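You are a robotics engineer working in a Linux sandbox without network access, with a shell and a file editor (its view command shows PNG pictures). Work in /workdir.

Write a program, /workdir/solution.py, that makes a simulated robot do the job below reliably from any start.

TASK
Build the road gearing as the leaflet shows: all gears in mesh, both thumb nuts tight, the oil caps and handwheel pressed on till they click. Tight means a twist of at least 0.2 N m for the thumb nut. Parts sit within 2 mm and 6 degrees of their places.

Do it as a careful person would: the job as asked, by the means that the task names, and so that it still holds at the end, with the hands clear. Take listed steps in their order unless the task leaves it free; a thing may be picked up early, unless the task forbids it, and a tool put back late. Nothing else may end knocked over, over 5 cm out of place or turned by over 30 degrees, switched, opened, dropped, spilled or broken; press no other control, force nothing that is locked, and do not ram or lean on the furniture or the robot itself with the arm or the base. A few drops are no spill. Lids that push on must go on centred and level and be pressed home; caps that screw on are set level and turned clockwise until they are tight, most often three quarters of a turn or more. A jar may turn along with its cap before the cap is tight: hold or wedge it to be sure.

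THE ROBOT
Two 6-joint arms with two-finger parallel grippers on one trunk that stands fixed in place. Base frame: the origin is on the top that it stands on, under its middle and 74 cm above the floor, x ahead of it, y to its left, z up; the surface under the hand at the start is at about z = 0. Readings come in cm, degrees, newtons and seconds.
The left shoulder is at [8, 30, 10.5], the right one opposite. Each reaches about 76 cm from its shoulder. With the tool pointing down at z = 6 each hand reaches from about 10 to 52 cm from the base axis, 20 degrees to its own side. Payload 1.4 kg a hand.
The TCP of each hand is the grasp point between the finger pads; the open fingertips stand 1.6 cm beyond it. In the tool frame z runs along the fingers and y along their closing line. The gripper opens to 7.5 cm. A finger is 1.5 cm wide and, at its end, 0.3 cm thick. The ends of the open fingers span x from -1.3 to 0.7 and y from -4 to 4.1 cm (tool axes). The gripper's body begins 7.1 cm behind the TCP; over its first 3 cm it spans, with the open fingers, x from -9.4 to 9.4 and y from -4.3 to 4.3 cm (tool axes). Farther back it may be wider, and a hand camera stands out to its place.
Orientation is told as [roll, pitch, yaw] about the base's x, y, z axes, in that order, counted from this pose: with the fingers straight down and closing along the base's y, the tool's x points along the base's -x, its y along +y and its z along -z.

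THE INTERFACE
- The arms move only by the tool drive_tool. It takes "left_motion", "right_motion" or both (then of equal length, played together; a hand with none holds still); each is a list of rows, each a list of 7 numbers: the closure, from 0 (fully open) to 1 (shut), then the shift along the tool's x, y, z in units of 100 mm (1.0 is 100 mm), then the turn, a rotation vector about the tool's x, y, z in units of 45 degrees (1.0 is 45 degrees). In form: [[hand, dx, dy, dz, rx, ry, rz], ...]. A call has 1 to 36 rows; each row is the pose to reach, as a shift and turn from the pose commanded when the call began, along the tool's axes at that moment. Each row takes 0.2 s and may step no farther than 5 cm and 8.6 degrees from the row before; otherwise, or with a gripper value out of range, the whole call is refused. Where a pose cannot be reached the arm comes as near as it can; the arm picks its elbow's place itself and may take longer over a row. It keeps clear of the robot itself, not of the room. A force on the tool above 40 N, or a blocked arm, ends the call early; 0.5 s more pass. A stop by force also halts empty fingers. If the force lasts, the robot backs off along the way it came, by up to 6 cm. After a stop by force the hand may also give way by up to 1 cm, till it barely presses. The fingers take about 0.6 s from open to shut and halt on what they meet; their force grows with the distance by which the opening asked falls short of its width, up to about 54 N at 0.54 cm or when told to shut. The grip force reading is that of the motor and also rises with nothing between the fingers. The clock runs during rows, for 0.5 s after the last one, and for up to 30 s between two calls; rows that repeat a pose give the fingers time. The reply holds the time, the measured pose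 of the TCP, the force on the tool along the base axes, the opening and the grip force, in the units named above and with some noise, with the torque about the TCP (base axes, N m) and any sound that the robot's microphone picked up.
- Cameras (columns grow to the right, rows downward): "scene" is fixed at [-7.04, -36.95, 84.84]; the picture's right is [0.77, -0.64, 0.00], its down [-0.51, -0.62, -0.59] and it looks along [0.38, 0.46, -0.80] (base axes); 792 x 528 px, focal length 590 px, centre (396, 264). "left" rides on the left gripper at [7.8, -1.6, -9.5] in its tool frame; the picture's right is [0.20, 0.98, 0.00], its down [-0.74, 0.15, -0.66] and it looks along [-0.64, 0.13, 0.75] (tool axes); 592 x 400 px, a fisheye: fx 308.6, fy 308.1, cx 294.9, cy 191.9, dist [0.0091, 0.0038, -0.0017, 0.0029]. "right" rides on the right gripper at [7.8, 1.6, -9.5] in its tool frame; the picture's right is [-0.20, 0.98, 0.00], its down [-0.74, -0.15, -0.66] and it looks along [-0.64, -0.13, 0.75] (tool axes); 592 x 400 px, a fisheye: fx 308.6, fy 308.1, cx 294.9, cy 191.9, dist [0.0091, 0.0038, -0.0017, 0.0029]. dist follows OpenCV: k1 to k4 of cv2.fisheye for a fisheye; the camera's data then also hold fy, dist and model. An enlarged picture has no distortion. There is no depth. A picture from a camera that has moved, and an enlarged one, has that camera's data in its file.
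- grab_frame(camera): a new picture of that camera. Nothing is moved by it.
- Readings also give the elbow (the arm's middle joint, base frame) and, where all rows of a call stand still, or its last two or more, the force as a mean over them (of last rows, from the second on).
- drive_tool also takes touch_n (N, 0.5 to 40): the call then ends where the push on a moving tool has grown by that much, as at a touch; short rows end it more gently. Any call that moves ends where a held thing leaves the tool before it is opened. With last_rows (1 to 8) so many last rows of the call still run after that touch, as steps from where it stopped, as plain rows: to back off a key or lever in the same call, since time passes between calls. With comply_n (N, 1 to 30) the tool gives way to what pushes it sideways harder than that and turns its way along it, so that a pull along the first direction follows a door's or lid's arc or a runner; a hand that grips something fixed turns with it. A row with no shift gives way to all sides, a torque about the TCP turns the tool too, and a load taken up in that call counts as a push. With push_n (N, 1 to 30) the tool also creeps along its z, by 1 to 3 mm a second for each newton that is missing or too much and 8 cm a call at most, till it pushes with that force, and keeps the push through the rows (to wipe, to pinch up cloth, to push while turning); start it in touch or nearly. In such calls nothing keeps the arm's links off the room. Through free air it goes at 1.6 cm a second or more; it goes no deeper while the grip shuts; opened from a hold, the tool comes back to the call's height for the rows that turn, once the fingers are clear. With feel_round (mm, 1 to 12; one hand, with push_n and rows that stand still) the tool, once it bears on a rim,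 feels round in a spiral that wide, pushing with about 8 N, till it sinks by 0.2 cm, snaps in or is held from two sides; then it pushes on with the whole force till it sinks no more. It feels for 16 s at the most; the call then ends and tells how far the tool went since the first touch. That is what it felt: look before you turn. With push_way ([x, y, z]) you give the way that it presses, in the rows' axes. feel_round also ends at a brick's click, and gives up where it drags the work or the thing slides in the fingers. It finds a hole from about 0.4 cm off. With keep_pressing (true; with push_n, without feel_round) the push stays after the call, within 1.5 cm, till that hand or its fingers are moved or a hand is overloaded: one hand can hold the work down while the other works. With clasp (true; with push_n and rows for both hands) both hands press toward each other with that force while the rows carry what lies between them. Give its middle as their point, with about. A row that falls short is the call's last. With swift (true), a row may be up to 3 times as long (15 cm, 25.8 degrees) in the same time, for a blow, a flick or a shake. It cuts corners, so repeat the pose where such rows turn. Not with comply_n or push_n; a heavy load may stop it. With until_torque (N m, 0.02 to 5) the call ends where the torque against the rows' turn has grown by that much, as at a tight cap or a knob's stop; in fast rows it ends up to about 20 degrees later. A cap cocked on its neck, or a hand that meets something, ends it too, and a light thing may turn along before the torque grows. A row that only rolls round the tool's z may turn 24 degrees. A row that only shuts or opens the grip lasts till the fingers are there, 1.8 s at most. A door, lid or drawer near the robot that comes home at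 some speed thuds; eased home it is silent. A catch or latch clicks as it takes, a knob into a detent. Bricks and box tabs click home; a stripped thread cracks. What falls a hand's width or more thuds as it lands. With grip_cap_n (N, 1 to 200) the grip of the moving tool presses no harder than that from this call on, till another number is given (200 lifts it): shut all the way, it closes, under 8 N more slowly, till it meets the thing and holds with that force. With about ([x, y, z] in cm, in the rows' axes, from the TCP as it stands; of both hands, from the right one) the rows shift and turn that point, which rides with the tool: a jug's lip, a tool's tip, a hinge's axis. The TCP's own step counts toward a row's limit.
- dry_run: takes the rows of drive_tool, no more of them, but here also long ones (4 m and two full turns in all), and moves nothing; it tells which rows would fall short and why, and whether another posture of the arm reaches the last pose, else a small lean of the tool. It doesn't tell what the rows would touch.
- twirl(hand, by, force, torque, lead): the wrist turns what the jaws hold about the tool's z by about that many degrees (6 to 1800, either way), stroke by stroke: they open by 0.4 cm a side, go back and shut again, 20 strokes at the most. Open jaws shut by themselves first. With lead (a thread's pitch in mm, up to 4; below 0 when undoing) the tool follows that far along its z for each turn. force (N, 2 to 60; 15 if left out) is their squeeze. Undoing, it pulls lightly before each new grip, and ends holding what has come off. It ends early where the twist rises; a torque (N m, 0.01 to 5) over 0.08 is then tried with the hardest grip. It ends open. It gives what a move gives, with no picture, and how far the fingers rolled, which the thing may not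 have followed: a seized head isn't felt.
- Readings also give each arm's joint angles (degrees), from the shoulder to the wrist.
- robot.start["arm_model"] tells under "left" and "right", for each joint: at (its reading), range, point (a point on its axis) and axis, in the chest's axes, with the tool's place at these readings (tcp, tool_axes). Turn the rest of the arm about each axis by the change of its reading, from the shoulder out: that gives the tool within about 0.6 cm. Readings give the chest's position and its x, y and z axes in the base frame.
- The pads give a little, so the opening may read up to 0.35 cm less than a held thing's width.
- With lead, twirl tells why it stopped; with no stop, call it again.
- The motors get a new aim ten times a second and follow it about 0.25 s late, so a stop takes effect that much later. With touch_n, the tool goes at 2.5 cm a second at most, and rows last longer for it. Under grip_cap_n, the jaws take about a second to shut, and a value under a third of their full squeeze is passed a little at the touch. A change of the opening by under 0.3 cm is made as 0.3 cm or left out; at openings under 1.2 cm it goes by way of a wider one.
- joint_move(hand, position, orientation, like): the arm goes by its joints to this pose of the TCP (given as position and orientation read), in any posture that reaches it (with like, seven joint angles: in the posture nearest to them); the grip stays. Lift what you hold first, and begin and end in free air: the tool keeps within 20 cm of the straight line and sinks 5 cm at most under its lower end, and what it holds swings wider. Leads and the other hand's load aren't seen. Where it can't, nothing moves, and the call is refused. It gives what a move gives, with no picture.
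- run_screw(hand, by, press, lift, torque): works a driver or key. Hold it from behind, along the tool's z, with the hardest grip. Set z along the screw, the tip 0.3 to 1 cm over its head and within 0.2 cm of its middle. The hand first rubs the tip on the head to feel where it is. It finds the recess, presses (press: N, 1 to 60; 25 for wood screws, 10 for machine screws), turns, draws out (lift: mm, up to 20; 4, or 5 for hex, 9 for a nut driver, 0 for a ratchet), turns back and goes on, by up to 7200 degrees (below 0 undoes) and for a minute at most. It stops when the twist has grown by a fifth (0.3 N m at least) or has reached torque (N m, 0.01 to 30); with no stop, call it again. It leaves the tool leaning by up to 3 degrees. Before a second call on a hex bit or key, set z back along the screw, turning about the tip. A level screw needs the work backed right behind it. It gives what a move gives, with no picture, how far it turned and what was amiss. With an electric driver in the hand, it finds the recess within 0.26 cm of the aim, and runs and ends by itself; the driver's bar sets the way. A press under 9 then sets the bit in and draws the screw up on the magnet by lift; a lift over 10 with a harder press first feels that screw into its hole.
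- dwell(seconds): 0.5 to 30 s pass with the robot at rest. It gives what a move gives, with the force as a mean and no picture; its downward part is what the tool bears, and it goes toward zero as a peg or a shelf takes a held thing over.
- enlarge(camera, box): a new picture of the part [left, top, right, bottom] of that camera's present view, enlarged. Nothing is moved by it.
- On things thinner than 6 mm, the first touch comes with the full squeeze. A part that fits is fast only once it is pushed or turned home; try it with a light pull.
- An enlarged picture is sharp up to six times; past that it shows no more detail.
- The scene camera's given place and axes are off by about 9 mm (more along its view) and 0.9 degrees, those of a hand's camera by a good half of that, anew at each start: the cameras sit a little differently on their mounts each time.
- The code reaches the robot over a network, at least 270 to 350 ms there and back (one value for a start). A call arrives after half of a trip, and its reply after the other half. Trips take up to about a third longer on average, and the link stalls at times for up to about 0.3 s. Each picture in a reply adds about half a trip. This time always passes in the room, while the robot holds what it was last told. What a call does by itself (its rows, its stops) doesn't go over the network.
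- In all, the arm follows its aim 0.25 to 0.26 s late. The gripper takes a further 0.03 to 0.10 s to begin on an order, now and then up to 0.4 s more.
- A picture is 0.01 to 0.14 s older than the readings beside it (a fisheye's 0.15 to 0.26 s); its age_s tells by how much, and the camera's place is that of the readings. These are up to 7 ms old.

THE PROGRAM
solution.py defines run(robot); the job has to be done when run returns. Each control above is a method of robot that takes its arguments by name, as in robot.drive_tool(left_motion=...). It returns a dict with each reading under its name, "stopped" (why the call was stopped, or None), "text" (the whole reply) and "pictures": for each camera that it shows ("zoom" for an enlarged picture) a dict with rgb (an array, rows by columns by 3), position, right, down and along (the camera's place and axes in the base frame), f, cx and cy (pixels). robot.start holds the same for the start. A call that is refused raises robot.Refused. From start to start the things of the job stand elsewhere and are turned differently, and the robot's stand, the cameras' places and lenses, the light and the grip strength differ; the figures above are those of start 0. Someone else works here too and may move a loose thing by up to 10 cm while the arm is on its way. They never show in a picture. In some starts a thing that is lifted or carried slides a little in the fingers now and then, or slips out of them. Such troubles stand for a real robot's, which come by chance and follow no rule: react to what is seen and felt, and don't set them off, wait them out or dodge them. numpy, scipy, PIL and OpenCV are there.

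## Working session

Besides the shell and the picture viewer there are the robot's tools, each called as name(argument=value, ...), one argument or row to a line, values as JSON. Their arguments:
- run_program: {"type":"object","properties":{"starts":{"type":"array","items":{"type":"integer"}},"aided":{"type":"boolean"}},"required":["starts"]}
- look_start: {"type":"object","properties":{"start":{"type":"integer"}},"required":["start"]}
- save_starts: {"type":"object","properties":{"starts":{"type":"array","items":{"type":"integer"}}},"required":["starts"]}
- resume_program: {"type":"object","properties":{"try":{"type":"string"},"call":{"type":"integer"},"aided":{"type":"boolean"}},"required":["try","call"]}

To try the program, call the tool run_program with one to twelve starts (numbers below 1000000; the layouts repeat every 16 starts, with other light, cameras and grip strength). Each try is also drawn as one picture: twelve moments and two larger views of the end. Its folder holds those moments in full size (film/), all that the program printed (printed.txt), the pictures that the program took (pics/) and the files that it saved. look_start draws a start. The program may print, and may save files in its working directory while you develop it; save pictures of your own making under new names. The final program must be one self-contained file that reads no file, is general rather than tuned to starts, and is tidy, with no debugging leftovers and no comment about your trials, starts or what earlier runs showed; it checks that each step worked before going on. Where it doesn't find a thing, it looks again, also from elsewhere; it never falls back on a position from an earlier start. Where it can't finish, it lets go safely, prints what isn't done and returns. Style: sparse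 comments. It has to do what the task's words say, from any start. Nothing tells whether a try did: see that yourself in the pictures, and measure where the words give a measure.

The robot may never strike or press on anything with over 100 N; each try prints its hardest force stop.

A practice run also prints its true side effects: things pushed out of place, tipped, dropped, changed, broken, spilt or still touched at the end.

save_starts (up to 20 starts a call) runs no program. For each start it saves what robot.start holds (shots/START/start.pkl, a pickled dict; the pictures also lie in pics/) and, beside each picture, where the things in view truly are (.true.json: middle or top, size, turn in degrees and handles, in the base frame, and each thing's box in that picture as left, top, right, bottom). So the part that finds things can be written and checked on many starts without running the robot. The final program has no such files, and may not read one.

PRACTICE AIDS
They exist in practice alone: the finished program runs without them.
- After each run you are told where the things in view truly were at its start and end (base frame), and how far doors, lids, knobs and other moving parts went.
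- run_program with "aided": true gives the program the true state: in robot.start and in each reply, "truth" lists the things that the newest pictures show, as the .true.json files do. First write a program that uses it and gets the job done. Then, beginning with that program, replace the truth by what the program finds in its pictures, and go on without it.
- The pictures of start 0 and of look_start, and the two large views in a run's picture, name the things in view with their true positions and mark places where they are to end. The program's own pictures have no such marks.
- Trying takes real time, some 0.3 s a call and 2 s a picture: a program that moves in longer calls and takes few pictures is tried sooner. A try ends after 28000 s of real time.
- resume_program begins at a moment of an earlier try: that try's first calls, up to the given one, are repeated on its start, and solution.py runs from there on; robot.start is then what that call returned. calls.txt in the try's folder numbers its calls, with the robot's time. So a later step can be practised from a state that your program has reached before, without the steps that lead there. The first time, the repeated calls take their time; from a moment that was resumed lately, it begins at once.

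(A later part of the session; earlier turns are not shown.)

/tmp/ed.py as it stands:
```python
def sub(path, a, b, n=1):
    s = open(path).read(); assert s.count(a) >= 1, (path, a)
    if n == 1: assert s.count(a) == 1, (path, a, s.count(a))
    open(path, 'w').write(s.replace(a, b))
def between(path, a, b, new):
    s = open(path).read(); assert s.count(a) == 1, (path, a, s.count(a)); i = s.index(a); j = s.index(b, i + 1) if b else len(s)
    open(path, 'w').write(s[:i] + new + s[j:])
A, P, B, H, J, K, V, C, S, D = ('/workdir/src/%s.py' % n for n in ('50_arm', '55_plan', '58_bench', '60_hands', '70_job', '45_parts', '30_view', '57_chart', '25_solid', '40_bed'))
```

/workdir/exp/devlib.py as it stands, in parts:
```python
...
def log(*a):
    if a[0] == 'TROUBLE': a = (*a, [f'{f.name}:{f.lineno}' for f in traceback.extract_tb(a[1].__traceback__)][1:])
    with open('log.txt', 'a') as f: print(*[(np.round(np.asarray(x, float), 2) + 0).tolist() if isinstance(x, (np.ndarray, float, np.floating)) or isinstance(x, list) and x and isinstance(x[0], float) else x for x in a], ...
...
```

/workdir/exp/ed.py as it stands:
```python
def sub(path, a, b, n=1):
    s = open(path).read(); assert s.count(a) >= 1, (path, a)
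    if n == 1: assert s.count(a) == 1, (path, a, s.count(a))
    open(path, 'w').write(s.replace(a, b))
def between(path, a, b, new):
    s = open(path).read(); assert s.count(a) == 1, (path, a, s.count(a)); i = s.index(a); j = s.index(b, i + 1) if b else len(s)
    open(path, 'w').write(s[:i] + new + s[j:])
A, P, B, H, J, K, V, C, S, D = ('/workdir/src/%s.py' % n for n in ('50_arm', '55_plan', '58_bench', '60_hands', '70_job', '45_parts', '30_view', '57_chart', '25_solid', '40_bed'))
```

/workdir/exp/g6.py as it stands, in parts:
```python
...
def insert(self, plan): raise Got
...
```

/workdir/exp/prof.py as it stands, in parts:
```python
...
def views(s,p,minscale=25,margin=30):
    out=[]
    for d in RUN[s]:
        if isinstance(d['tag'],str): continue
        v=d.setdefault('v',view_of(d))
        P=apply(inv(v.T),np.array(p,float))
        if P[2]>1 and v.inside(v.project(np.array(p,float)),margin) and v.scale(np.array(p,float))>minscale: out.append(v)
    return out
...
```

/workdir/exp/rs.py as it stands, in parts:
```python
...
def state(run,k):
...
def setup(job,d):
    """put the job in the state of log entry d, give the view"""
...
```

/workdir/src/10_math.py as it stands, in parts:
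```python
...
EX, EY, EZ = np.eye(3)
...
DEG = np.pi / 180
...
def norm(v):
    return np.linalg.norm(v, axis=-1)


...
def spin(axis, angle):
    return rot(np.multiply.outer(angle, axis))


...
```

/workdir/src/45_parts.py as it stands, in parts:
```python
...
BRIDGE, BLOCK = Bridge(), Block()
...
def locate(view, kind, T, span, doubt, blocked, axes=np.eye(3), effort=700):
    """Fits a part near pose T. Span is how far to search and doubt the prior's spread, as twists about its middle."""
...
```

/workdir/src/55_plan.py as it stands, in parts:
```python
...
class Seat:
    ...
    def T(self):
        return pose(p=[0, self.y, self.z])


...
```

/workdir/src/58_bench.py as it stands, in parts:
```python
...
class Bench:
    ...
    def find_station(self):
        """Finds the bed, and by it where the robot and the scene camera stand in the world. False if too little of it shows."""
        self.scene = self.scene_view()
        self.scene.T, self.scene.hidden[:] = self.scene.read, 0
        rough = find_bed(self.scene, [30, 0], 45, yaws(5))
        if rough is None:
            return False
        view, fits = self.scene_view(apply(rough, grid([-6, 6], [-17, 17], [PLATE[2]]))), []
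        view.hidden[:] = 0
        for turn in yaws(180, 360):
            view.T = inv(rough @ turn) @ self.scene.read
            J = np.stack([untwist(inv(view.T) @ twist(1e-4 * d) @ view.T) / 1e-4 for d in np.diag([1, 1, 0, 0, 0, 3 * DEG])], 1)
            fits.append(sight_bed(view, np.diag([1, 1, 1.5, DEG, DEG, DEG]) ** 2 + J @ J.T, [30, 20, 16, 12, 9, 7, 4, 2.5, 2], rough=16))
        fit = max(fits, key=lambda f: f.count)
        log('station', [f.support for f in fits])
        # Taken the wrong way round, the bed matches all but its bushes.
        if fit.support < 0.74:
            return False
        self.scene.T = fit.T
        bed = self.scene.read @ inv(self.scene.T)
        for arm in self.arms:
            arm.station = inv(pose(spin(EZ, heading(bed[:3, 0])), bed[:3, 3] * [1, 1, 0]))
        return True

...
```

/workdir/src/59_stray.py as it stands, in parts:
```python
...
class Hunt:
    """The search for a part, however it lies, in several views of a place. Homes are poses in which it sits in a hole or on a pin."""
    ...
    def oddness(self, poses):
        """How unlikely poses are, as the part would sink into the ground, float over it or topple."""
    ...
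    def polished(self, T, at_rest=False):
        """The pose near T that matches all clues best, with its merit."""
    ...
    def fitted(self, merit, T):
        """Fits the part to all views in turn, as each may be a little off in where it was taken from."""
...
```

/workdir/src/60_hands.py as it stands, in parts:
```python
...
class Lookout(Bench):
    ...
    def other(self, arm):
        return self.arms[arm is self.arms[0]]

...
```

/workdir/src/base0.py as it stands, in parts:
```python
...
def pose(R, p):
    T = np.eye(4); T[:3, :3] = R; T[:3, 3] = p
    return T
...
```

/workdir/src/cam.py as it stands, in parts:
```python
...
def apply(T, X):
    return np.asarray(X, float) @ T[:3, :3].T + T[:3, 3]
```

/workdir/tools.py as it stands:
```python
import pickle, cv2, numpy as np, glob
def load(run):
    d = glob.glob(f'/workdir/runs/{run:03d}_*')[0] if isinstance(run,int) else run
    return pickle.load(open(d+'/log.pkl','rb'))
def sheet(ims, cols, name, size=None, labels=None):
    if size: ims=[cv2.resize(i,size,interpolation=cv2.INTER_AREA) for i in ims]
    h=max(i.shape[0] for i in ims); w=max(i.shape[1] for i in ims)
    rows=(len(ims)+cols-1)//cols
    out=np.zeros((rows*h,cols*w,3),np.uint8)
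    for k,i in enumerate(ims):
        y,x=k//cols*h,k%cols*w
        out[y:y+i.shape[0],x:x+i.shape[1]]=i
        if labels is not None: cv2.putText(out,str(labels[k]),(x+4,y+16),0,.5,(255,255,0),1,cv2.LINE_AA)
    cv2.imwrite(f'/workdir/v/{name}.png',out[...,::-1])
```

```bash
cd /workdir && cat src/70_job.py; cat exp/devlib.py exp/rs.py
```

```text
# ---------------------------------------------------------------- the job

THREAD_START, THREAD_LEAD, TIGHT = 9.3, 0.125, 0.3
FINGERTIP = np.array([0.03, 0.0, TIP])


def leaflet_seats():
    """The seats in the leaflet's order."""
    return ([Seat(PINION, BUSH_Y[0], 2.06, 3.6)] + [Seat(AXLE, y, 2.0, 3.6) for y in BUSH_Y[1:]]
            + [Seat(SHORT, BUSH_Y[2], 3.6, 8.5), Seat(TALL, BUSH_Y[3], 3.6, 8.5)]
            + [Seat(kind, y, z, 8.5) for kind, y, z in zip((DOUBLE, DOUBLE, FINAL), BUSH_Y[1:], (3.6, 4.6, 5.6))]
            + [Seat(PILLAR, y, 2.6, STUD_TOP) for y in STUD_Y] + [Seat(BRIDGE, 0.0, 7.8, 10.15)]
            + [Seat(NUT, y, THREAD_START, STUD_TOP) for y in STUD_Y]
            + [Seat(WHEEL, BUSH_Y[0], 9.3, 10.2)] + [Seat(CAP, y, 8.73, 9.28) for y in BUSH_Y[1:]])


def about_seat(seat, G, turn, z):
    """Tool poses for the grasp G on a seat's part, turned and at the height z."""
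    return pose(spin(EZ, turn), np.multiply.outer(z, EZ) + seat.y * EY) @ G


class Job(Hands):
    """Builds the gearing seat by seat."""

    def __init__(self, robot):
        super().__init__(robot)
        self.seats, self.tooth = leaflet_seats(), 0.0

    def loose(self, kind):
        return [p for p in self.parts if p.kind is kind and not p.seat]

    def laden(self):
        return next((arm for arm in self.arms if arm.load), None)

    def complete(self, seat):
        troubles = 0
        for _ in range(40):
            try:
                if self.laden():
                    self.put_away(self.laden())
                elif seat.part is None:
                    self.advance(seat)
                elif seat.kind is NUT:
                    self.screw(seat)
                elif seat.kind in (WHEEL, CAP):
                    self.press(seat)
                else:
                    seat.done = True
            except (Trouble, ValueError, self.robot.Refused) as why:
                log('TROUBLE', why, '' if isinstance(why, Trouble) else traceback.format_exc())
                troubles += 3 if seat.kind in self.missing() and 'found' in str(why) else 1
                self.recover(seat)
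                if troubles >= 12:
                    raise Trouble(str(why)) from why
            if seat.done:
                for arm in self.arms:
                    arm.shunned, arm.caution = [], CAUTION
                return
        raise Trouble(f'the {seat.kind.name} could not be brought to its place')

    def advance(self, seat):
        """Makes one move toward filling a seat."""
        kind, parts, lost, self.lost = seat.kind, self.loose(seat.kind), self.lost, None
        unsure = [p for p in parts if (lies(kind, p.T) or p.tumbled) and not p.sure]
        if not parts and kind not in self.missing():
            self.tell_apart(kind)
        elif not parts or lost in self.missing():
            self.search(lost if parts else kind)
            if kind in self.missing() and not self.loose(kind):
                raise Trouble(f'the {kind.name} is not to be found')
            for part in self.loose(kind):
                if np.allclose(part.T, seat.T):
                    self.confirm(self.active(), seat, part)
        elif unsure:
            self.inspect(unsure[0])
        else:
            plan = self.plan(parts, seat)
            if plan is None:
                self.forget(parts[0])
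                raise Trouble(f'there is no way to take the {kind.name}')
            log('MOUNT' if plan.seat else 'RELAY', plan.part.kind.name, seat.y, plan.arm.name, 'cost', plan.cost, 'from', plan.part.centre, 'to', plan.goal[:3, 3], 'slant', np.arccos(-np.array([plan.pick[2, 2], plan.place[2, 2]]).clip(-1, 1)) / DEG, 't', self.robot.t)
            if not self.fetch(plan):
                return
            if plan.seat:
                self.insert(plan)
            else:
                self.set_down(plan.arm, plan.goal, plan.place)

    def tell_apart(self, kind):
        """Looks which of its too many look-alikes is a part of this kind."""
        doubles = self.loose(RIVAL[kind])
        for double in doubles:
            double.sure = False
            self.inspect(double)
            if self.loose(kind):
                return
        self.forget(doubles[-1])
        self.last_seen[kind] = self.last_seen[RIVAL[kind]]
        raise Trouble(f'the {kind.name} cannot be told from the {RIVAL[kind].name}')

    def insert(self, plan):
        """Puts the load into its seat."""
        arm, part, seat, like = plan.arm, plan.part, plan.seat, plan.place
        kind, up = seat.kind, seat.entry - seat.z
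        points = [[0, y, 0] for y in STUD_Y] if kind is BRIDGE else [[0, 0, 0]]
        mate = (12 * (-np.pi / 2 - self.tooth) - np.pi) / 28 + np.pi / 2 if kind in (DOUBLE, FINAL) else None
        if kind is NUT:
            G = inv(seat.T) @ like
            start, end = self.stroke(arm, seat, G, (0.0, up + 1.5))
            like = about_seat(seat, G, start, seat.z)
        self.go(arm, arm.inverse(shifted(like, (up + 1.5) * EZ)))
        arm.clicked = False
        for attempt in range(10 if slanted(like) else 5):
            self.sight(arm)
            made_out = self.study_hold(arm)
            T = self.aimed(arm, seat.T, like, mate)
            if not made_out or not room(arm, arm.inverse(T)[None], self.solid(), arm.gap)[0] > -0.35:
                raise Trouble(f'the {kind.name} has shifted too far in the fingers')
            if attempt > 1 and (slanted(like) or kind is BRIDGE):
                T = shifted(T, (0.12 if kind is BRIDGE else 0.06) * attempt ** 0.5 * ring(2.4 * attempt))
            if self.line_up(arm, shifted(T, (up + 0.35) * EZ), apply(arm.hold, points)):
                if self.start_thread(arm, seat, T, start - end, attempt) if kind is NUT else self.engage(arm, seat, T, attempt):
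                    break
            arm.move(shifted(T, max(up + 0.9, (arm.T - T)[2, 3] + 0.5) * EZ), pace=1.0, learn=0)
        else:
            raise Trouble(f'the {kind.name} does not go on')
        self.let_go(arm, seat.T @ pose(spin(EZ, heading((arm.T @ arm.hold)[:3, 0]))), up + 1.5)
        self.confirm(arm, seat, part)
        seat.done = arm.clicked and kind in (WHEEL, CAP)

    def engage(self, arm, seat, T, attempt):
        """Lowers the load into its seat, wiggling it where it catches. True if it got there."""
        up = seat.entry - seat.z
        within = min(0.67 * up, 0.42)
        if slanted(T):
            off = self.peck(arm, shifted(T, up * EZ))
            if off[2] > -min(0.3 * up, 0.45) or norm(off[:2]) > 0.3 - 0.3 * off[2]:
                return False
            T = shifted(T, off * [1, 1, 0])
        left = self.lower(arm, T, within)
        for k in range(4 if seat.kind is BRIDGE else 2):
            if within < left < up + 0.6:
                self.wiggle(arm, shifted(T, (left - 0.35) * EZ), 0.25 + 0.05 * attempt + 0.1 * k)
                left = self.lower(arm, T, within)
        if seat.kind is BRIDGE and -0.1 < left <= within:
            self.wiggle(arm, shifted(T, -0.3 * EZ), 0.1)
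        if left <= within and up < 2:
            # The hand may also have sunk because the part gave way in the fingers.
            self.study_hold(arm)
            off = (arm.T @ arm.hold - seat.T)[:3, 3]
            return norm(off[:2]) < 0.5 and off[2] < within + 0.35
        return left <= within

    def peck(self, arm, T):
        """Pushes the load plumb down at T, where a slanted hand would else slide off. Gives how far from there it ends."""
        arm.sink(shifted(T, -0.2 * EZ), 0.25, learn=0)
        log('  touch', ((arm.T - T) @ arm.hold)[:3, 3], arm.get('contact_force'))
        arm.lean(arm.read_joints(arm.command), arm.hold[:3, 3], np.minimum(np.arange(1, 9) * 0.45, 2.7))
        log('  peck', ((arm.T - T) @ arm.hold)[:3, 3], arm.get('contact_force'))
        return ((arm.T - T) @ arm.hold)[:3, 3]

    def confirm(self, arm, seat, part):
        """Looks whether a part sits in its seat. One that doesn't counts as loose again."""
        kind, seat.part, part.seat = seat.kind, None, None
        for again in (False, True):
            if again:
                arm = self.stand_over(part.centre, 24 if kind is BRIDGE else 16, shun=[(arm.T @ arm.mount())[:3, 3]])
            self.open_wide(arm)
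            self.sight(arm)
            view = self.close_view(arm, kind, part.T, 1.5)
            blocked = self.blocker(view, part)
            fit = locate(view, kind, part.T, [0.2, 0.2, 1.0 if again else 0.6, 0, 0, 0], [0.08, 0.08, 0.5, 0.04, 0.04, 0.003], blocked)
            off, tilt = fit.T[:3, 3] - seat.T[:3, 3], angle_between(fit.T[:3, 2], EZ)
            note('placed', view, kind, fit)
            log('  placed', off, 'tilt', tilt / DEG, fit.score)
            if fit.score > kind.likely and norm(off[:2]) < 0.35 and (-0.9 if kind is NUT else -0.4) < off[2] < 0.35 and tilt * max(kind.extent, 4) < 0.45:
                break
        else:
            if fit.score <= kind.likely and kind.extent < 2:
                fit = locate(view, kind, part.T, [0.6, 0.6, 0.8, 0.45, 0.45, 0], [0.4, 0.4, 0.6, 0.3, 0.3, 0.003], blocked, effort=5000)
                note('cocked', view, kind, fit)
            part.T, part.sure, part.tumbled = fit.T, False, part.tumbled or kind is BRIDGE
            if fit.score <= kind.likely:
                self.forget(part)
            raise Trouble(f'the {kind.name} is not in its place')
        seat.part, part.seat, part.tumbled = part, seat, False
        part.T = seat.T if kind is BRIDGE else seat.T @ pose(spin(EZ, heading(fit.T[:3, 0])), (kind is NUT) * off[2] * EZ)
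        if kind in (PINION, DOUBLE):
            self.tooth = heading(fit.T[:3, 0]) + (tooth_phase(view, fit.T, kind, kind.wheels[1], blocked)[0] if kind is DOUBLE else 0)
        return arm, fit.T

    def stroke(self, arm, seat, G, lifts):
        """The turns between which an arm can go farthest round a nut with the grasp G, clockwise."""
        turns = around(72)
        poses = about_seat(seat, G, turns, np.full(72, seat.z - 0.7 * (seat.part is not None)))
        free = reach_costs(arm, poses, self.solid(seat.part), np.full(72, 3.7), lifts) < np.inf
        steady = np.abs(np.diff(arm.inverse(poses), axis=0, append=arm.inverse(poses[:1]))).max(1) < 20 * DEG
        runs = [np.cumprod(np.roll(free & np.roll(free, -1) & steady, -k)).sum() for k in range(72)]
        if not max(runs):
            raise Trouble(f'the {arm.name} hand cannot turn the {seat.kind.name}')
        return turns[np.argmax(runs)] + min(max(runs), 48) * turns[1], turns[np.argmax(runs)]

    def start_thread(self, arm, seat, T, by, attempt):
        """Sets the nut on its stud and turns it. True if the thread then holds against a light pull."""
        G = inv(seat.T) @ T
        self.lower(arm, T, 0.0, (5,))
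        if attempt:
            self.wiggle(arm, shifted(arm.T, -0.3 * EZ), 0.15 + 0.05 * attempt)
        z = (arm.T @ arm.hold)[2, 3]
        arm.trace(about_seat(seat, G, np.linspace(0, -by, 100), np.full(100, min(z, seat.z + 0.1) - 0.3)), pace=2, learn=0, rest=2)
        before = arm.T
        arm.move(shifted(before, 0.8 * EZ), pace=0.4, learn=0, rest=2)
        risen = (arm.T - before)[2, 3]
        log('  thread', z, (before @ arm.hold)[:3, 3] - seat.T[:3, 3], 'risen', risen, arm.get('contact_force'))
        if risen < 0.3:
            arm.move(before, pace=0.4, learn=0)
        else:
            arm.trace(about_seat(seat, G, np.linspace(-by, 0, 100), np.full(100, seat.entry + 0.8)), pace=2)
        return risen < 0.3

    def screw(self, seat):
        """Runs a nut down its stud stroke by stroke, and tightens it."""
        part, grasps, options = seat.part, grasps_of(NUT), []
        for arm, k in itertools.product(self.arms, np.flatnonzero((np.abs(grasps.pitch) <= 24) & (grasps.cost == 0))):
            with contextlib.suppress(Trouble):
                start, end = self.stroke(arm, seat, grasps.G[k], (0.0, 0.7, 3.5))
                options.append((start - end - abs(grasps.pitch[k]) * 2 * DEG, arm, grasps.G[k], start, end))
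        if not options:
            raise Trouble('no hand can turn the thumb nut')
        _, arm, G, start, end = max(options, key=lambda o: o[0])
        log('SCREW', arm.name, (start - end) / DEG, 'slant', np.arccos(min(-G[2, 2], 1)) / DEG, 't', self.robot.t)
        arm.opening = 3.7
        self.go(arm, arm.inverse(about_seat(seat, G, (start + end) / 2, part.T[2, 3] + 2.8)))
        self.sight(arm)
        z, middle, tight = part.T[2, 3], (start + end) / 2, False

        def swing(to, pace=2, sunk=0.0, **options):
            """Turns the tool about the stud. Gives why it stopped, if it did, and the turn that it has then."""
            def turn():
                return middle + wrap(heading((arm.T @ inv(G))[:3, 0]) - middle)
            return arm.trace(about_seat(seat, G, np.linspace(turn(), to, 100), np.full(100, z - sunk)), pace, **options), turn()
        arm.move(about_seat(seat, G, middle, z), pace=1.0, touch_n=8)
        for _ in range(int(12 * 2 * np.pi / (start - end))):
            swing(start)
            arm.grip(0, 30)
            if abs(arm.gap - NUT.width(1)) > 0.4:
                break
            stopped, turn = swing(end, sunk=0.15, learn=0, until_torque=0.15, rest=2)
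            z = max(z - THREAD_LEAD * (start - turn) / (2 * np.pi), 8.6)
            log('  stroke', (start - turn) / DEG, z, (arm.T @ inv(G))[:3, 3] - [0, seat.y, 0], 'F', arm.get('contact_force'), 'M', arm.get('moment'))
            arm.grip(3.7)
            if stopped:
                swing(middle + 15 * DEG)
                tight = self.tighten(arm, about_seat(seat, G, middle + 15 * DEG, z), seat)
            if tight:
                break
        arm.grip(3.7)
        arm.lift(3.0)
        part.T = pose(p=[0, seat.y, z])
        self.confirm(arm, seat, part)
        seat.done = tight and part.T[2, 3] < 8.85

    def tighten(self, arm, T, seat):
        """Twists a nut with the hardest grip from the tool pose T on. True if it takes the torque of a tight one."""
        def swing(a, b, **options):
            arm.trace(turned(T, seat.y * EY, EZ, -np.linspace(a, b, 30) * DEG), 0.3, learn=0, **options)
        arm.grip(0, 200)
        peak = 0.0
        for turn in range(4, 36, 4):
            swing(turn - 4, turn, rest=3)
            peak = max(peak, arm.get('moment')[2])
            log('  tighten', arm.get('moment'), arm.get('finger_force'))
            if peak > TIGHT + 0.07:
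                break
        swing(turn, turn - 2)
        arm.grip(3.7)
        return peak > TIGHT

    def press(self, seat):
        """Pushes a part home with the fingertips, harder and harder till it clicks."""
        part, options = seat.part, []
        A = grid(around(24), np.arange(-12, 13, 6) * DEG, np.array([-8, 0, 8]) * DEG)
        R = spin(EZ, A[:, 0]) @ spin(EY, A[:, 1]) @ spin(EX, A[:, 2]) @ DOWN
        poses = pose(R, apply(seat.T, seat.kind.height * EZ) - R @ FINGERTIP)
        for arm in self.arms:
            cost = reach_costs(arm, poses, self.solid(part), np.full(len(R), 0.5), (0.0, 2.5))
            for k in np.flatnonzero(cost < np.inf):
                q = arm.inverse(poses[k])
                strain = arm.strain(q, FINGERTIP, -30 * EZ)
                if arm.slack(q + strain) > 3 * DEG:
                    options.append((cost[k] + (norm(strain) + norm(A[k, 1:]) ** 2 / (8 * DEG)) / (8 * DEG), arm, poses[k]))
        if not options:
            raise Trouble(f'no hand can press on the {seat.kind.name}')
        cost, arm, T = min(options, key=lambda o: o[0])
        log('PRESS', seat.kind.name, arm.name, cost, 't', self.robot.t)
        arm.opening = 3.0
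        self.go(arm, arm.inverse(shifted(T, 2.5 * EZ)))
        self.sight(arm)
        arm.grip(0.5, 60)
        arm.approach(shifted(T, 0.5 * EZ), FINGERTIP, 0.08)
        arm.sink(shifted(T, -0.2 * EZ), 0.3, learn=0, rest=2)
        q, arm.clicked = arm.read_joints(arm.command), False
        for force in range(4, 37, 4):
            stopped = arm.lean(q, FINGERTIP, [force - 3, force - 2, force - 1, force, force, force])
            off = apply(arm.T, FINGERTIP) - apply(T, FINGERTIP)
            log('  lean', force, off, arm.get('contact_force'), arm.clicked)
            if stopped or arm.clicked or norm(off[:2]) > 0.5:
                break
        if not stopped:
            arm.lean(q, FINGERTIP, np.linspace(force, 0, 8))
        arm.move(shifted(T, 2.5 * EZ), learn=0)
        seat.presses += force == 36
        self.confirm(arm, seat, part)
        seat.done = arm.clicked or seat.presses == 2

    def recover(self, seat):
        """Gets the hands free and clear after a step that went wrong."""
        for arm in self.arms:
            with contextlib.suppress(Trouble, ValueError, self.robot.Refused):
                part, arm.load = arm.load, None
                if part:
                    arm.grip(0)
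                    part.T = arm.T @ arm.hold
                if part and arm.gap > arm.held_gap - 0.5:
                    arm.load = part
                elif arm.opening == 0:
                    arm.grip(arm.gap + 1.2)
                self.rise(arm)
                if arm.load:
                    continue
                if part and part.kind is seat.kind and norm(part.T[:2, 3] - seat.T[:2, 3]) < 1:
                    part.T = seat.T
                    self.confirm(arm, seat, part)
                elif part:
                    self.forget(part)

    def build(self):
        try:
            if self.cells is None:
                self.survey()
            for seat in self.seats:
                if not seat.done:
                    self.complete(seat)
        except (Trouble, ValueError, self.robot.Refused) as why:
            log('FAILED', traceback.format_exc())
            print(f'Stopped, as {why}. Not done:', ', '.join(seat.kind.name for seat in self.seats if not seat.done))
        for arm in self.arms * 3:
            with contextlib.suppress(Trouble, ValueError, self.robot.Refused):
                if arm.load:
                    self.put_away(arm)
                self.park(arm)


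def run(robot):
    Job(robot).build()
import pickle, time, os, traceback, signal, threading
BORN, LAST, LIMIT = time.time(), [time.time()], [4500]
class Overdue(BaseException): pass
def watchdog(*a):
    if time.time() - LAST[0] > 400 or time.time() - BORN > LIMIT[0]:
        log('WATCHDOG', ''.join(traceback.format_stack(a[1])[-8:])); save(); os._exit(3)
def guard():
    try: signal.signal(signal.SIGALRM, watchdog); signal.setitimer(signal.ITIMER_REAL, 10, 10)
    except ValueError:
        import sys; me = threading.get_ident()
        def loop():
            while True: time.sleep(10); watchdog(0, sys._current_frames()[me])
        threading.Thread(target=loop, daemon=True).start()
LOG, JOB = [], [None]
def log(*a):
    if a[0] == 'TROUBLE': a = (*a, [f'{f.name}:{f.lineno}' for f in traceback.extract_tb(a[1].__traceback__)][1:])
    with open('log.txt', 'a') as f: print(*[(np.round(np.asarray(x, float), 2) + 0).tolist() if isinstance(x, (np.ndarray, float, np.floating)) or isinstance(x, list) and x and isinstance(x[0], float) else x for x in a], file=f)
def note(tag, v, kind=None, fit=None):
    if tag in ('identify',): return
    job = JOB[0]; arm = v.arm; d = dict(tag=tag, f=v.f, c=v.c, k=v.k, T=v.T, read=v.read, q=getattr(v, 'q', None), kind=kind and kind.name, fit=fit and fit.T, score=fit and fit.score, call=job and job.robot.n)
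    same = next((e for e in LOG[-8:] if e.get('id') == id(v) and e['sum'] == float(v.img[::9, ::9].sum())), None)
    d.update(id=id(v), sum=float(v.img[::9, ::9].sum()), rgb=same['rgb'] if same else cv2.imencode('.jpg', v.img.astype(np.uint8), [1, 95, cv2.IMWRITE_JPEG_SAMPLING_FACTOR, cv2.IMWRITE_JPEG_SAMPLING_FACTOR_444])[1])
    if arm: d.update(h=arm.name, gap=arm.gap, tool=arm.T, mount=arm.mount(), lens=arm.lens, hold=arm.hold, load=arm.load and arm.load.kind.name)
    if job: d.update(parts=[(p.kind.name, p.T, bool(p.seat)) for p in job.parts])
    LOG.append(d)
    if tag != 'guess': log('   #%d' % (len(LOG) - 1), tag)
def save():
    pickle.dump(LOG, open('log.pkl', 'wb'))
class Counted:
    def __init__(self, robot, n=0): guard(); self.r, self.n, self.start, self.Refused, self.t, self.last = robot, n, robot.start, robot.Refused, 0, None
    def __getattr__(self, name):
        f = getattr(self.r, name)
        def call(**k):
            self.n += 1; LAST[0] = time.time(); out = f(**k); LAST[0] = time.time(); self.t = out.get('t', self.t); self.last = out
            if out.get('heard'): log('   HEARD', out['heard'], 'call', self.n)
            return out
        return call
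KINDS_BY_NAME = {k.name: k for k in KIT}
class Pk(pickle.Pickler):
    def persistent_id(self, o):
        if isinstance(o, Counted): return 'robot'
        if isinstance(o, (Turned, Bridge)): return 'kind:' + o.name
        if isinstance(o, type) and globals().get(o.__name__) is o: return 'cls:' + o.__name__
        if isinstance(o, np.ndarray) and o.ndim == 3 and o.size > 500000: return 'cells' if o.dtype == float else 'img:%d:%d' % o.shape[:2]
def checkpoint(job, name):
    job.charted = None
    for a in job.arms: a.reply = {k: v for k, v in a.reply.items() if k != 'pictures'}
    job.calls = job.robot.n
    Pk(open(f'state_{name}.pkl', 'wb')).dump(job); log('CHECKPOINT', name, 'call', job.robot.n, 't', job.robot.t, 'real', round(time.time() - BORN))
def restore(robot, path):
    class Up(pickle.Unpickler):
        def persistent_load(self, p):
            if p == 'cells': m = np.arange(-256, 257) * .25; return np.stack([*np.meshgrid(m, m), np.zeros((513, 513))], -1)
            if p[:4] == 'img:': return np.zeros((*map(int, p.split(':')[1:]), 3), np.float32)
            return robot if p == 'robot' else KINDS_BY_NAME[p[5:]] if p[:5] == 'kind:' else globals()[p[4:]]
    job = Up(open(path, 'rb')).load()
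    for a in job.arms: a.__dict__.setdefault('caution', CAUTION)
    [job.__dict__.setdefault(k, v) for k, v in dict(refuted=[], homes={}, combed={}, charted=None, berth=Solid([]), oddities=[], lost=None).items()]; job.__dict__.setdefault('block', np.eye(4))
    return job
# offline restore of a checkpoint
from dev import *
import dev
class R0:
    Refused=RuntimeError
def state(run,k):
    g=vars(dev)
    class Up(pickle.Unpickler):
        def persistent_load(self, p):
            if p == 'cells': m = np.arange(-256, 257) * .25; return np.stack([*np.meshgrid(m, m), np.zeros((513, 513))], -1)
            if p[:4] == 'img:': return np.zeros((*map(int, p.split(':')[1:]), 3), np.float32)
            return R0 if p == 'robot' else KINDS_BY_NAME[p[5:]] if p[:5] == 'kind:' else g[p[4:]]
    job=Up(open(f'/workdir/runs/{run}/state_{k}.pkl','rb')).load()
    for a in job.arms: a.__dict__.setdefault('caution', CAUTION)
    [job.__dict__.setdefault(k, v) for k, v in dict(refuted=[], homes={}, combed={}, charted=None, berth=Solid([]), oddities=[], lost=None).items()]
    return job
def setup(job,d):
    """put the job in the state of log entry d, give the view"""
    v=view_of(d); job.parts=[Part(KINDS_BY_NAME[n],T,seat=s or None) for n,T,s in d['parts']]
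    if 'h' in d:
        arm=v.arm=job.arms[d['h']=='right']
        for a in job.arms: a.load=None
        arm.reply=dict(arm.reply); arm.reply[arm.name+'_finger_gap']=d['gap']; arm.hold=d['hold']
        if d['load']: 
            c=[p for p in job.parts if p.kind.name==d['load'] and not p.seat]; arm.load=c[0] if c else None
    return v
```

```bash
cd /workdir && ./py - <<'EOF'
from ed import *
sub(B,'''        fit = max(fits, key=lambda f: f.count)
        log('station', [f.support for f in fits])
        # Taken the wrong way round, the bed matches all but its bushes.
        if fit.support < 0.74:
            return False
''','''        other, fit = sorted(fits, key=lambda f: f.count)
        log('station', [f.support for f in fits], fit.T[:3, 3] - other.T[:3, 3] * [-1, -1, 1])
        # Taken the wrong way round, the bed matches all but its bushes.
        both_match = norm(fit.T[:3, 3] - other.T[:3, 3] * [-1, -1, 1]) < 5
        if fit.support < (np.clip(1.25 * other.support, 0.55, 0.74) if both_match else 0.74):
            return False
''')
EOF
for s in 2 4 5 9; do echo "== $s"; grep -E "EXAMINE|TRUTH|DROP|TROUBLE|GOT|WRONG|look \[|hunt" runs/035_start$s/log.txt | awk '/hunt/{h=$1; next} {print h, $0; h=""}' | cut -c1-150; done | head -130; cat exp/s7.py; cat exp/g5.py | head -30
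```

```text
== 2
   look [0.62] [0.03, -0.01, -0.56]
   look [0.59] [0.02, -0.1, -0.42]
 GOT 0 t 192.0
 DROP side [20.0, 32.0, 3.5] 90.0 60.95
    TRUTH [([20.5, 31.8, 0.7], -89.0, 0, [0.0, 1.4])]
#82 EXAMINE bearing bridge [20.23, 31.7, 0.5] found 1.33 [20.31, 32.05, 0.4] tilt 0.0 True
    TRUTH [([20.5, 31.8, 0.7], -89.0, 0, [0.0, 1.4])] real 46 [91.22]
   look [0.59] [-0.07, -0.14, -0.28]
 GOT 1 t 266.9
 DROP side [20.0, 32.0, 3.5] -90.0 63.5
    TRUTH [([19.5, 31.8, 0.7], 91.0, 0, [0.0, 1.4])]
#92 EXAMINE bearing bridge [19.21, 32.24, 0.55] found 1.38 [19.32, 32.05, 0.4] tilt 0.0 True
    TRUTH [([19.5, 31.8, 0.7], 91.0, 0, [0.0, 1.4])] real 53 [-89.36]
   look [0.58] [0.07, 0.0, -0.26]
 GOT 2 t 347.8
 DROP edge [7.73, -6.0, 7.05] 65.26 32.1
    TRUTH [([7.8, -5.4, 2.6], -117.0, 10, [-0.1, 5.2])]
#101 EXAMINE bearing bridge [7.68, -5.65, 2.19] found 1.36 [7.71, -5.38, 2.32] tilt 9.5 False
    TRUTH [([7.8, -5.4, 2.6], -117.0, 10, [-0.1, 5.2])] real 55 [62.98]
   look [0.57] [-0.19, -0.36, -0.32]
 GOT 3 t 443.8
 DROP over [2.4, 3.92, 11.5] 135.29 0.0
    TRUTH [([3.6, 3.7, 3.6], -32.0, 13, [0.0, 7.1])]
#110 EXAMINE bearing bridge [2.5, 4.16, 3.68] found 1.34 [3.51, 3.74, 3.24] tilt 13.08 False
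    TRUTH [([3.6, 3.7, 3.6], -32.0, 13, [0.0, 7.1])] real 65 [148.04]
   look [0.56] [-0.07, -0.18, -0.35]
 GOT 4 t 536.1
 DROP edge [-4.79, -1.1, 10.17] 80.68 5.1
    TRUTH [([-8.3, 0.5, 0.7], -93.0, 0, [0.0, 1.4])]
#119 EXAMINE bearing bridge [-8.45, 0.36, 0.47] found 1.52 [-8.31, 0.58, 0.4] tilt 0.0 True
    TRUTH [([-8.3, 0.5, 0.7], -93.0, 0, [0.0, 1.4])] real 56 [86.86]
   look [0.58] [-0.23, -0.39, -0.13]
 GOT 5 t 628.1
== 4
   look [0.64] [0.06, 0.0, -0.47]
   look [0.59] [-0.02, -0.22, -0.32]
 GOT 0 t 176.0
 DROP side [5.0, 38.0, 3.5] 180.0 62.41
    TRUTH [([5.2, 37.8, 0.7], 2.0, 0, [0.0, 1.4])]
#77 EXAMINE bearing bridge [4.88, 37.8, 0.51] found 1.25 [5.21, 37.62, 0.4] tilt 0.0 True
    TRUTH [([5.2, 37.8, 0.7], 2.0, 0, [0.0, 1.4])] real 48 [-177.84]
   look [0.59] [-0.15, 0.41, -0.25]
 GOT 1 t 254.0
 DROP side [5.0, 32.0, 3.5] -135.0 62.66
    TRUTH [([5.3, 31.6, 0.7], 44.0, 0, [0.0, 1.4])]
#86 EXAMINE bearing bridge [1.25, 28.31, 0.52] found 1.34 [5.39, 31.55, 0.4] tilt 0.0 True
    TRUTH [([5.3, 31.6, 0.7], 44.0, 0, [0.0, 1.4])] real 57 [-135.5]
   look [0.6] [-0.06, 0.36, -0.36]
 TROUBLE the bearing bridge slipped out of the fingers  ['advance:2602', 'fetch:2409', 'lift:989', 'trace:978', 'follow:960', 'play:955', 'drive:939']
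#95 EXAMINE bearing bridge [4.72, 31.81, 0.43] found 1.28 [4.91, 31.83, 0.4] tilt 0.0 True
    TRUTH [([5.0, 31.6, 0.7], 44.0, 0, [0.0, 1.4])] real 49 [-135.76]
   look [0.59] [0.06, 0.11, -0.34]
 GOT 2 t 396.3
 DROP edge [6.28, 5.42, 10.79] 114.41 38.73
    TRUTH [([13.7, 10.0, 1.5], -79.0, 120, [-0.3, 3.3])]
#104 EXAMINE bearing bridge [15.36, 2.56, 0.51] found 0.88 [13.99, 10.03, 1.7] tilt 117.1 False
    TRUTH [([13.7, 10.0, 1.5], -79.0, 120, [-0.3, 3.3])] real 41 [99.99]
   look [0.47] [-0.69, 1.97, -0.74]
 TROUBLE the fingers missed the bearing bridge  ['advance:2602', 'fetch:2401']
#113 EXAMINE bearing bridge [13.61, 9.97, 1.73] found 1.1 [13.74, 10.04, 1.36] tilt 155.5 False
    TRUTH [([13.6, 10.0, 1.1], -84.0, 155, [-0.1, 2.2])] real 57 [95.44]
   look [0.63] [-0.06, -0.04, -0.29]
#121 EXAMINE bearing bridge [7.92, 41.08, 2.26] found 1.21 [7.68, 42.47, 0.4] tilt 0.0 True
    TRUTH [([7.7, 42.2, 0.7], 0.0, 180, [0.0, 1.4])] real 49 [179.97]
   look [0.47] [-0.29, -0.05, 0.22]
 GOT 3 t 615.7
 DROP over [0.51, 0.87, 11.5] 109.05 0.0
    TRUTH [([1.1, 0.6, 4.3], -67.0, 162, [1.9, 6.7])]
#130 EXAMINE bearing bridge [2.04, -0.45, 3.56] found 0.88 [1.22, 0.71, 4.53] tilt 162.18 False
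    TRUTH [([1.1, 0.6, 4.3], -67.0, 162, [1.9, 6.7])] real 46 [-67.65]
   look [0.55] [0.05, -0.39, -0.78]
 TROUBLE the bearing bridge slipped out of the fingers  ['advance:2607', 'set_down:2505', 'go:1826', 'travel:969', 'follow:960', 'play:955', 'drive:93
#139 EXAMINE bearing bridge [-5.95, 0.08, 2.91] found 1.39 [-5.48, -0.57, 2.8] tilt 16.89 False
    TRUTH [([-5.6, -0.6, 3.0], -59.0, 17, [-0.1, 6.2])] real 49 [121.39]
   look [0.55] [0.01, 0.28, -0.23]
 GOT 4 t 795.2
 DROP edge [4.92, -4.32, 9.02] 83.92 23.28
    TRUTH [([10.6, -5.2, 1.3], -105.0, 177, [0.0, 2.6])]
#148 EXAMINE bearing bridge [10.67, -5.08, 1.33] found 1.3 [10.55, -5.26, 1.51] tilt 3.5 False
    TRUTH [([10.6, -5.2, 1.3], -105.0, 177, [0.0, 2.6])] real 54 [74.77]
   look [0.52] [-0.24, -0.15, -0.76]
 GOT 5 t 885.0
== 5
   look [0.63] [-0.28, 0.0, 0.76]
   look [0.58] [0.55, -0.23, 0.61]
 GOT 0 t 212.9
 DROP side [14.0, 38.0, 3.5] 180.0 61.25
    TRUTH [([14.3, 37.3, 0.7], 1.0, 0, [0.0, 1.4])]
#121 EXAMINE bearing bridge [13.95, 37.48, 0.48] found 1.33 [14.29, 37.23, 0.4] tilt 0.0 True
    TRUTH [([14.3, 37.3, 0.7], 1.0, 0, [0.0, 1.4])] real 43 [-179.48]
   look [0.61] [-0.14, 0.23, -0.29]
 GOT 1 t 290.5
 DROP side [2.0, 41.0, 3.5] 180.0 64.44
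    TRUTH [([2.0, 41.0, 0.7], 0.0, 0, [0.0, 1.4])]
#130 EXAMINE bearing bridge [1.87, 41.29, 0.46] found 1.38 [1.6, 41.1, 0.4] tilt 0.0 True
    TRUTH [([2.0, 41.0, 0.7], 0.0, 0, [0.0, 1.4])] real 46 [179.69]
   look [0.6] [0.24, 0.25, -0.27]
 GOT 2 t 363.5
 DROP edge [-7.13, 5.83, 7.38] 104.7 2.32
    TRUTH [([-9.6, 6.8, 0.7], -91.0, 0, [0.0, 1.4])]
#139 EXAMINE bearing bridge [-9.86, 6.89, 0.47] found 1.46 [-9.53, 6.85, 0.4] tilt 0.0 True
    TRUTH [([-9.6, 6.8, 0.7], -91.0, 0, [0.0, 1.4])] real 51 [88.98]
   look [0.6] [0.08, -0.32, -0.06]
 GOT 3 t 449.6
 DROP over [3.6, 1.65, 11.5] 71.69 0.0
    TRUTH [([6.4, 1.5, 2.6], -103.0, 173, [0.2, 4.9])]
#148 EXAMINE bearing bridge [6.0, -2.74, 2.94] found 1.16 [6.29, 1.53, 2.47] tilt 9.04 False
    TRUTH [([6.4, 1.5, 2.6], -103.0, 173, [0.2, 4.9])] real 61 [76.87]
   look [0.49] [0.1, 0.04, 0.12]
 TROUBLE the fingers missed the bearing bridge  ['advance:2602', 'fetch:2401']
#157 EXAMINE bearing bridge [10.44, 5.36, 0.46] found 1.01 [10.25, 6.86, 1.39] tilt 3.93 False
    TRUTH [([10.2, 5.7, 1.5], -99.0, 174, [-0.6, 3.6])] real 53 [-98.35]
   look [0.46] [-0.03, -0.55, 0.07]
 GOT 4 t 611.8
 DROP edge [-4.73, 0.05, 7.3] 101.55 1.8
    TRUTH [([-11.8, -0.5, 0.7], 89.0, 0, [0.0, 1.4])]
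#176 EXAMINE bearing bridge [-11.99, -0.5, 0.52] found 1.42 [-11.82, -0.44, 0.4] tilt 0.0 True
    TRUTH [([-11.8, -0.5, 0.7], 89.0, 0, [0.0, 1.4])] real 42 [-91.23]
   look [0.6] [0.03, -0.41, -0.12]
   look [0.62] [-0.6, -1.4, -0.89]
   look [0.44] [-0.07, 0.07, -0.59]
 TROUBLE the fingers missed the bearing bridge  ['advance:2602', 'fetch:2401']
#187 EXAMINE bearing bridge [24.94, 13.13, 0.49] found 1.33 [24.83, 14.95, 0.4] tilt 0.0 True
    TRUTH [([24.7, 15.0, 1.2], 89.0, 4, [0.0, 2.3])] real 44 [-91.45]
   look [0.61] [-0.17, 0.1, -0.06]
 GOT 5 t 785.6
== 9
   look [0.65] [-0.13, 0.06, -0.64]
   look [0.57] [0.24, -0.29, -0.33]
from s3 import *
import sys
V = '-v' in sys.argv
if not V:
    import dev
    _l = dev.log
    dev.log = lambda *a: None if a[0].startswith(' ') else _l(*a)
ims = []; fails = []
import dev
W = [float(x) for a in sys.argv if a.startswith('-w') for x in a[2:].split(',')]; gs = []; gl = []
def nt(tag, chart, best, guesses):
    if tag == 'block': return
    if tag == 'guess':
        v, kind, fit = chart, best, guesses; c = apply(fit.T, kind.middle)
        if any(norm(c[:2] - w) < 2.5 for w in np.reshape(W, (-1, 2))):
            im = overlay(v, [apply(fit.T, outline_of(kind, v)(fit.T).X)]); u = v.project(c).astype(int); r = int(v.scale(c) * max(2.2, kind.extent + .5))
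            gs.append(cv2.resize(im[max(u[1] - r, 0):u[1] + r, max(u[0] - r, 0):u[0] + r], (230, 230))); gl.append(f'{kind.name[:9]} {fit.score:.2f}'); sheet(gs[-24:], 6, 'c', None, gl[-24:])
        return
    if best is None and guesses or '-all' in sys.argv and best:
        col = dict(red=(255, 0, 0), green=(0, 255, 0), yellow=(255, 255, 0), grey=(120, 160, 255), bright=(120, 120, 120), bare=(50, 50, 50))
        im = sum(chart.shows[k][..., None] * np.array(c) for k, c in col.items()).clip(0, 255); im[~chart.seen] = (60, 0, 60)
        fails.append(np.hstack([cv2.resize(x.astype(np.uint8), (175, 175)) for x in (chart.rgb, im)])); labels.append(f'{s} {chart.middle[:2].round()}')
dev.note = nt; labels = []
for s in [int(a) for a in sys.argv[1:] if a[0] != '-'] or STARTS:
    R = Scene(s); t0 = time.time(); b = Bench(R); parts, y0 = truth_parts(R); print('== start', s)
    for a, q in zip(b.arms, R.Q):
        T = a.root @ joints_to_pose(q); a.reply = dict(a.reply, **{a.name + '_position': T[:3, 3], a.name + '_orientation': Rotation.from_matrix(T[:3, :3] @ DOWN).as_euler('xyz', degrees=True)})
    b.find_station(); b.find_leaflet(); v = b.scene_view(); b.explore(v, b.scene_view); b.explore(v, b.scene_view)
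    if b.block is None: print('NO BLOCK'); continue
    left = list(parts); bad = []; errs = []
    for p in b.parts:
        m = min(parts, key=lambda kT: norm(apply(kT[1], kT[0].middle) - p.centre)); d = p.centre - apply(m[1], m[0].middle)
        if norm(d) > 1.5: bad += [f'EXTRA {p.kind.name} {p.centre.round(1)}'] * (p.kind not in (WHEEL, CAP) or sum(x.kind is p.kind for x in b.parts) > KIT[p.kind]); continue
        left = [x for x in left if x is not m]; errs.append(norm(d))
        if m[0] is not p.kind: bad.append(f'WRONG {p.kind.name} for {m[0].name}')
        elif norm(d) > 0.5 or p.kind is BRIDGE or (p.kind is PINION and lies(p.kind, p.T)): bad.append(f'{p.kind.name} off {d.round(2)} z-axis {p.T[:3, 2].round(2)}')
    print('  err', np.round([np.median(errs), max(errs)], 2), bad, 'not found', [(k.name, apply(T, k.middle).round(0)) for k, T in left], 'missing', [k.name for k in b.missing()], 'zooms', R.calls, 's', round(time.time() - t0))
    im = v.img.astype(np.uint8).copy()
    for so, col in ((b.furniture, (0, 255, 255)), (b.things(), (255, 0, 255))): cv2.drawContours(im, cv2.findContours(v.cover(so), cv2.RETR_LIST, cv2.CHAIN_APPROX_NONE)[0], -1, col, 1)
    ims.append(im)
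if fails: sheet(fails[:24], 4, 'b', None, labels)
pickle.dump(ims, open('/tmp/ims.pkl', 'wb')); sheet(ims[:4], 2, 'a', (700, 467))
import pickle, sys, time
sys.path.insert(0,'/workdir/exp')
from rs import *
D=pickle.load(open('/workdir/exp/bridge_views.pkl','rb'))
job=state('029_start226',11)
rows=[]
for r,i,d in D:
    v=setup(job,d); v.arm.lens=d['lens']; v.arm.error[6:12]=untwist(d['mount']@inv(d['lens']))
    part=[p for p in job.parts if p.kind is BRIDGE][0]; job.furniture=BED
    bl=job.blocker(v,part); T=d['fit']; t=time.time()
    if d['tag']=='hold':
        tool=v.T@inv(d['mount']); f=locate(v,BRIDGE,tool@d['hold'],[0.4, 0.1, 0.4, 0.02, .08, 0.02], [0.15, 0.06, 0.12, 0.012, 0.6 * .08, 0.012], bl, tool[:3, :3])
    elif d['tag']=='placed': f=locate(v, BRIDGE, pose(p=[0,0,7.8]), [0.2, 0.2, 0.6, 0, 0, 0], [0.08, 0.08, 0.5, 0.04, 0.04, 0.003], bl); print(r,i,(T[:3,3]-[0,0,7.8]).round(2),(f.T[:3,3]-[0,0,7.8]).round(2),round(angle_between(f.T[:3,2],EZ)/DEG,1),round(f.score,2))
    else: f=job.fit_loose(v,BRIDGE,part.T,(1,.35),bl)
    rows.append((f.score-d['score'],r,i,d['tag'],d['score'],f.score,untwist(inv(T)@f.T)))
rows.sort(key=lambda x:-x[0])
for x in rows[:14]+rows[-4:]: print(x[1],x[2],x[3],np.round(x[4:6],2),x[6][:3].round(2),(x[6][3:]/DEG).round(1))
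print(time.time()-t)
```

```bash
cd /workdir && cat > exp/g8.py <<'EOF'
import pickle, sys, time
sys.path.insert(0,'/workdir/exp')
from rs import *
import dev
C=[('035_start4',121,180),('035_start4',148,177),('035_start5',148,173),('035_start5',157,174),('035_start4',77,0),('035_start2',101,10),('035_start2',110,13),('035_start5',187,4),('035_start4',113,155),('035_start4',139,17)]
for r,i,tilt in C:
    L=pickle.load(open(f'/workdir/runs/{r}/log.pkl','rb')); job=state(r,'end' if r!='035_start9' else 11)
    ds=[d for d in L[i-2:i+1] if d['tag']=='hunt']; views=[]
    for d in ds:
        v=setup(job,d); views.append(v)
    job.parts=[p for p in job.parts if p.kind is not BRIDGE]
    T=ds[0]['fit']; hunt=Hunt(job,views,BRIDGE,apply(T,BRIDGE.middle),5)
    out=[]
    for name,F in (('same',np.eye(4)),('rev',pose(spin(EZ,np.pi),2*BRIDGE.middle[1]*EY)),('flip',pose(spin(EY,np.pi),.8*EZ)),('fliprev',pose(spin(EZ,np.pi),2*BRIDGE.middle[1]*EY)@pose(spin(EY,np.pi),.8*EZ))):
        m0,S=hunt.polished(T@F); m,S=hunt.fitted(m0,S)
        ag=[locate(c.view,BRIDGE,S,[.3,.3,.2,0,0,0],[.2,.2,.2,.05,.05,.05],c.blocked,effort=300) for c in hunt.clues]
        out.append(f'{name} t{np.arccos(S[2,2].clip(-1,1))/DEG:.0f} z{apply(S,BRIDGE.middle)[2]:.1f} {m0:.2f}/{m:.2f}/odd{float(hunt.oddness(S)):.2f} ag{np.mean([f.score for f in ag]):.2f} su{np.mean([f.support for f in ag]):.2f}')
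    print(r,i,'truth',tilt); print('   '+'\n   '.join(out),flush=True)
EOF
timeout 550 ./py exp/g8.py
```

```text
035_start4 121 truth 180
   same t0 z0.7 0.79/1.25/odd0.00 ag0.52 su0.49
   rev t2 z0.6 0.62/1.04/odd0.02 ag0.48 su0.41
   flip t179 z0.8 0.77/1.17/odd0.01 ag0.66 su0.78
   fliprev t179 z0.8 0.72/1.12/odd0.01 ag0.56 su0.69
035_start4 148 truth 177
   same t3 z1.5 0.85/1.30/odd0.01 ag0.57 su0.55
   rev t5 z1.2 0.68/1.04/odd0.10 ag0.46 su0.49
   flip t177 z1.6 0.78/1.19/odd0.01 ag0.65 su0.77
   fliprev t176 z1.4 0.79/1.16/odd0.01 ag0.57 su0.71
035_start5 148 truth 173
   same t10 z2.4 0.78/1.21/odd0.02 ag0.56 su0.53
   rev t11 z2.4 0.64/1.04/odd0.03 ag0.51 su0.53
   flip t173 z2.7 0.71/1.09/odd0.02 ag0.65 su0.83
   fliprev t173 z2.6 0.70/1.04/odd0.02 ag0.56 su0.74
035_start5 157 truth 174
   same t4 z1.4 0.70/1.08/odd0.03 ag0.52 su0.50
   rev t9 z1.4 0.50/0.51/odd0.53 ag0.53 su0.51
   flip t177 z1.5 0.62/0.97/odd0.02 ag0.57 su0.68
   fliprev t173 z1.3 0.60/0.61/odd0.40 ag0.65 su0.84
035_start4 77 truth 0
   same t2 z0.4 0.70/1.25/odd0.01 ag0.57 su0.75
   rev t4 z0.1 0.50/0.12/odd0.77 ag0.49 su0.51
   flip t179 z0.2 0.47/0.34/odd0.54 ag0.60 su0.84
   fliprev t177 z0.4 0.46/0.52/odd0.38 ag0.53 su0.77
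035_start2 101 truth 10
   same t9 z2.2 0.87/1.35/odd0.02 ag0.59 su0.65
   rev t15 z2.1 0.58/-0.60/odd1.55 ag0.55 su0.50
   flip t171 z2.3 0.67/1.00/odd0.02 ag0.58 su0.64
   fliprev t161 z2.1 0.67/0.84/odd0.17 ag0.48 su0.56
035_start2 110 truth 13
   same t13 z3.2 0.90/1.37/odd0.03 ag0.56 su0.70
   rev t12 z3.6 0.63/1.02/odd0.03 ag0.45 su0.54
   flip t167 z3.2 0.73/1.09/odd0.03 ag0.57 su0.76
   fliprev t168 z3.2 0.73/1.12/odd0.03 ag0.54 su0.68
035_start5 187 truth 4
   same t5 z0.9 0.80/1.32/odd0.01 ag0.58 su0.75
   rev t7 z0.9 0.58/0.86/odd0.19 ag0.53 su0.55
   flip t177 z0.3 0.68/0.51/odd0.49 ag0.68 su0.92
   fliprev t176 z0.8 0.66/0.85/odd0.17 ag0.59 su0.78
035_start4 113 truth 155
   same t155 z1.3 0.70/1.12/odd0.04 ag0.59 su0.84
   rev t156 z1.3 0.70/1.08/odd0.04 ag0.51 su0.75
   flip t3 z0.8 0.72/0.87/odd0.13 ag0.43 su0.42
   fliprev t5 z0.8 0.60/0.75/odd0.20 ag0.42 su0.35
035_start4 139 truth 17
   same t17 z2.8 0.89/1.37/odd0.04 ag0.62 su0.71
   rev t21 z2.6 0.61/-0.38/odd1.51 ag0.55 su0.55
   flip t163 z2.8 0.73/1.06/odd0.08 ag0.63 su0.79
   fliprev t163 z2.7 0.72/1.02/odd0.10 ag0.55 su0.71
```

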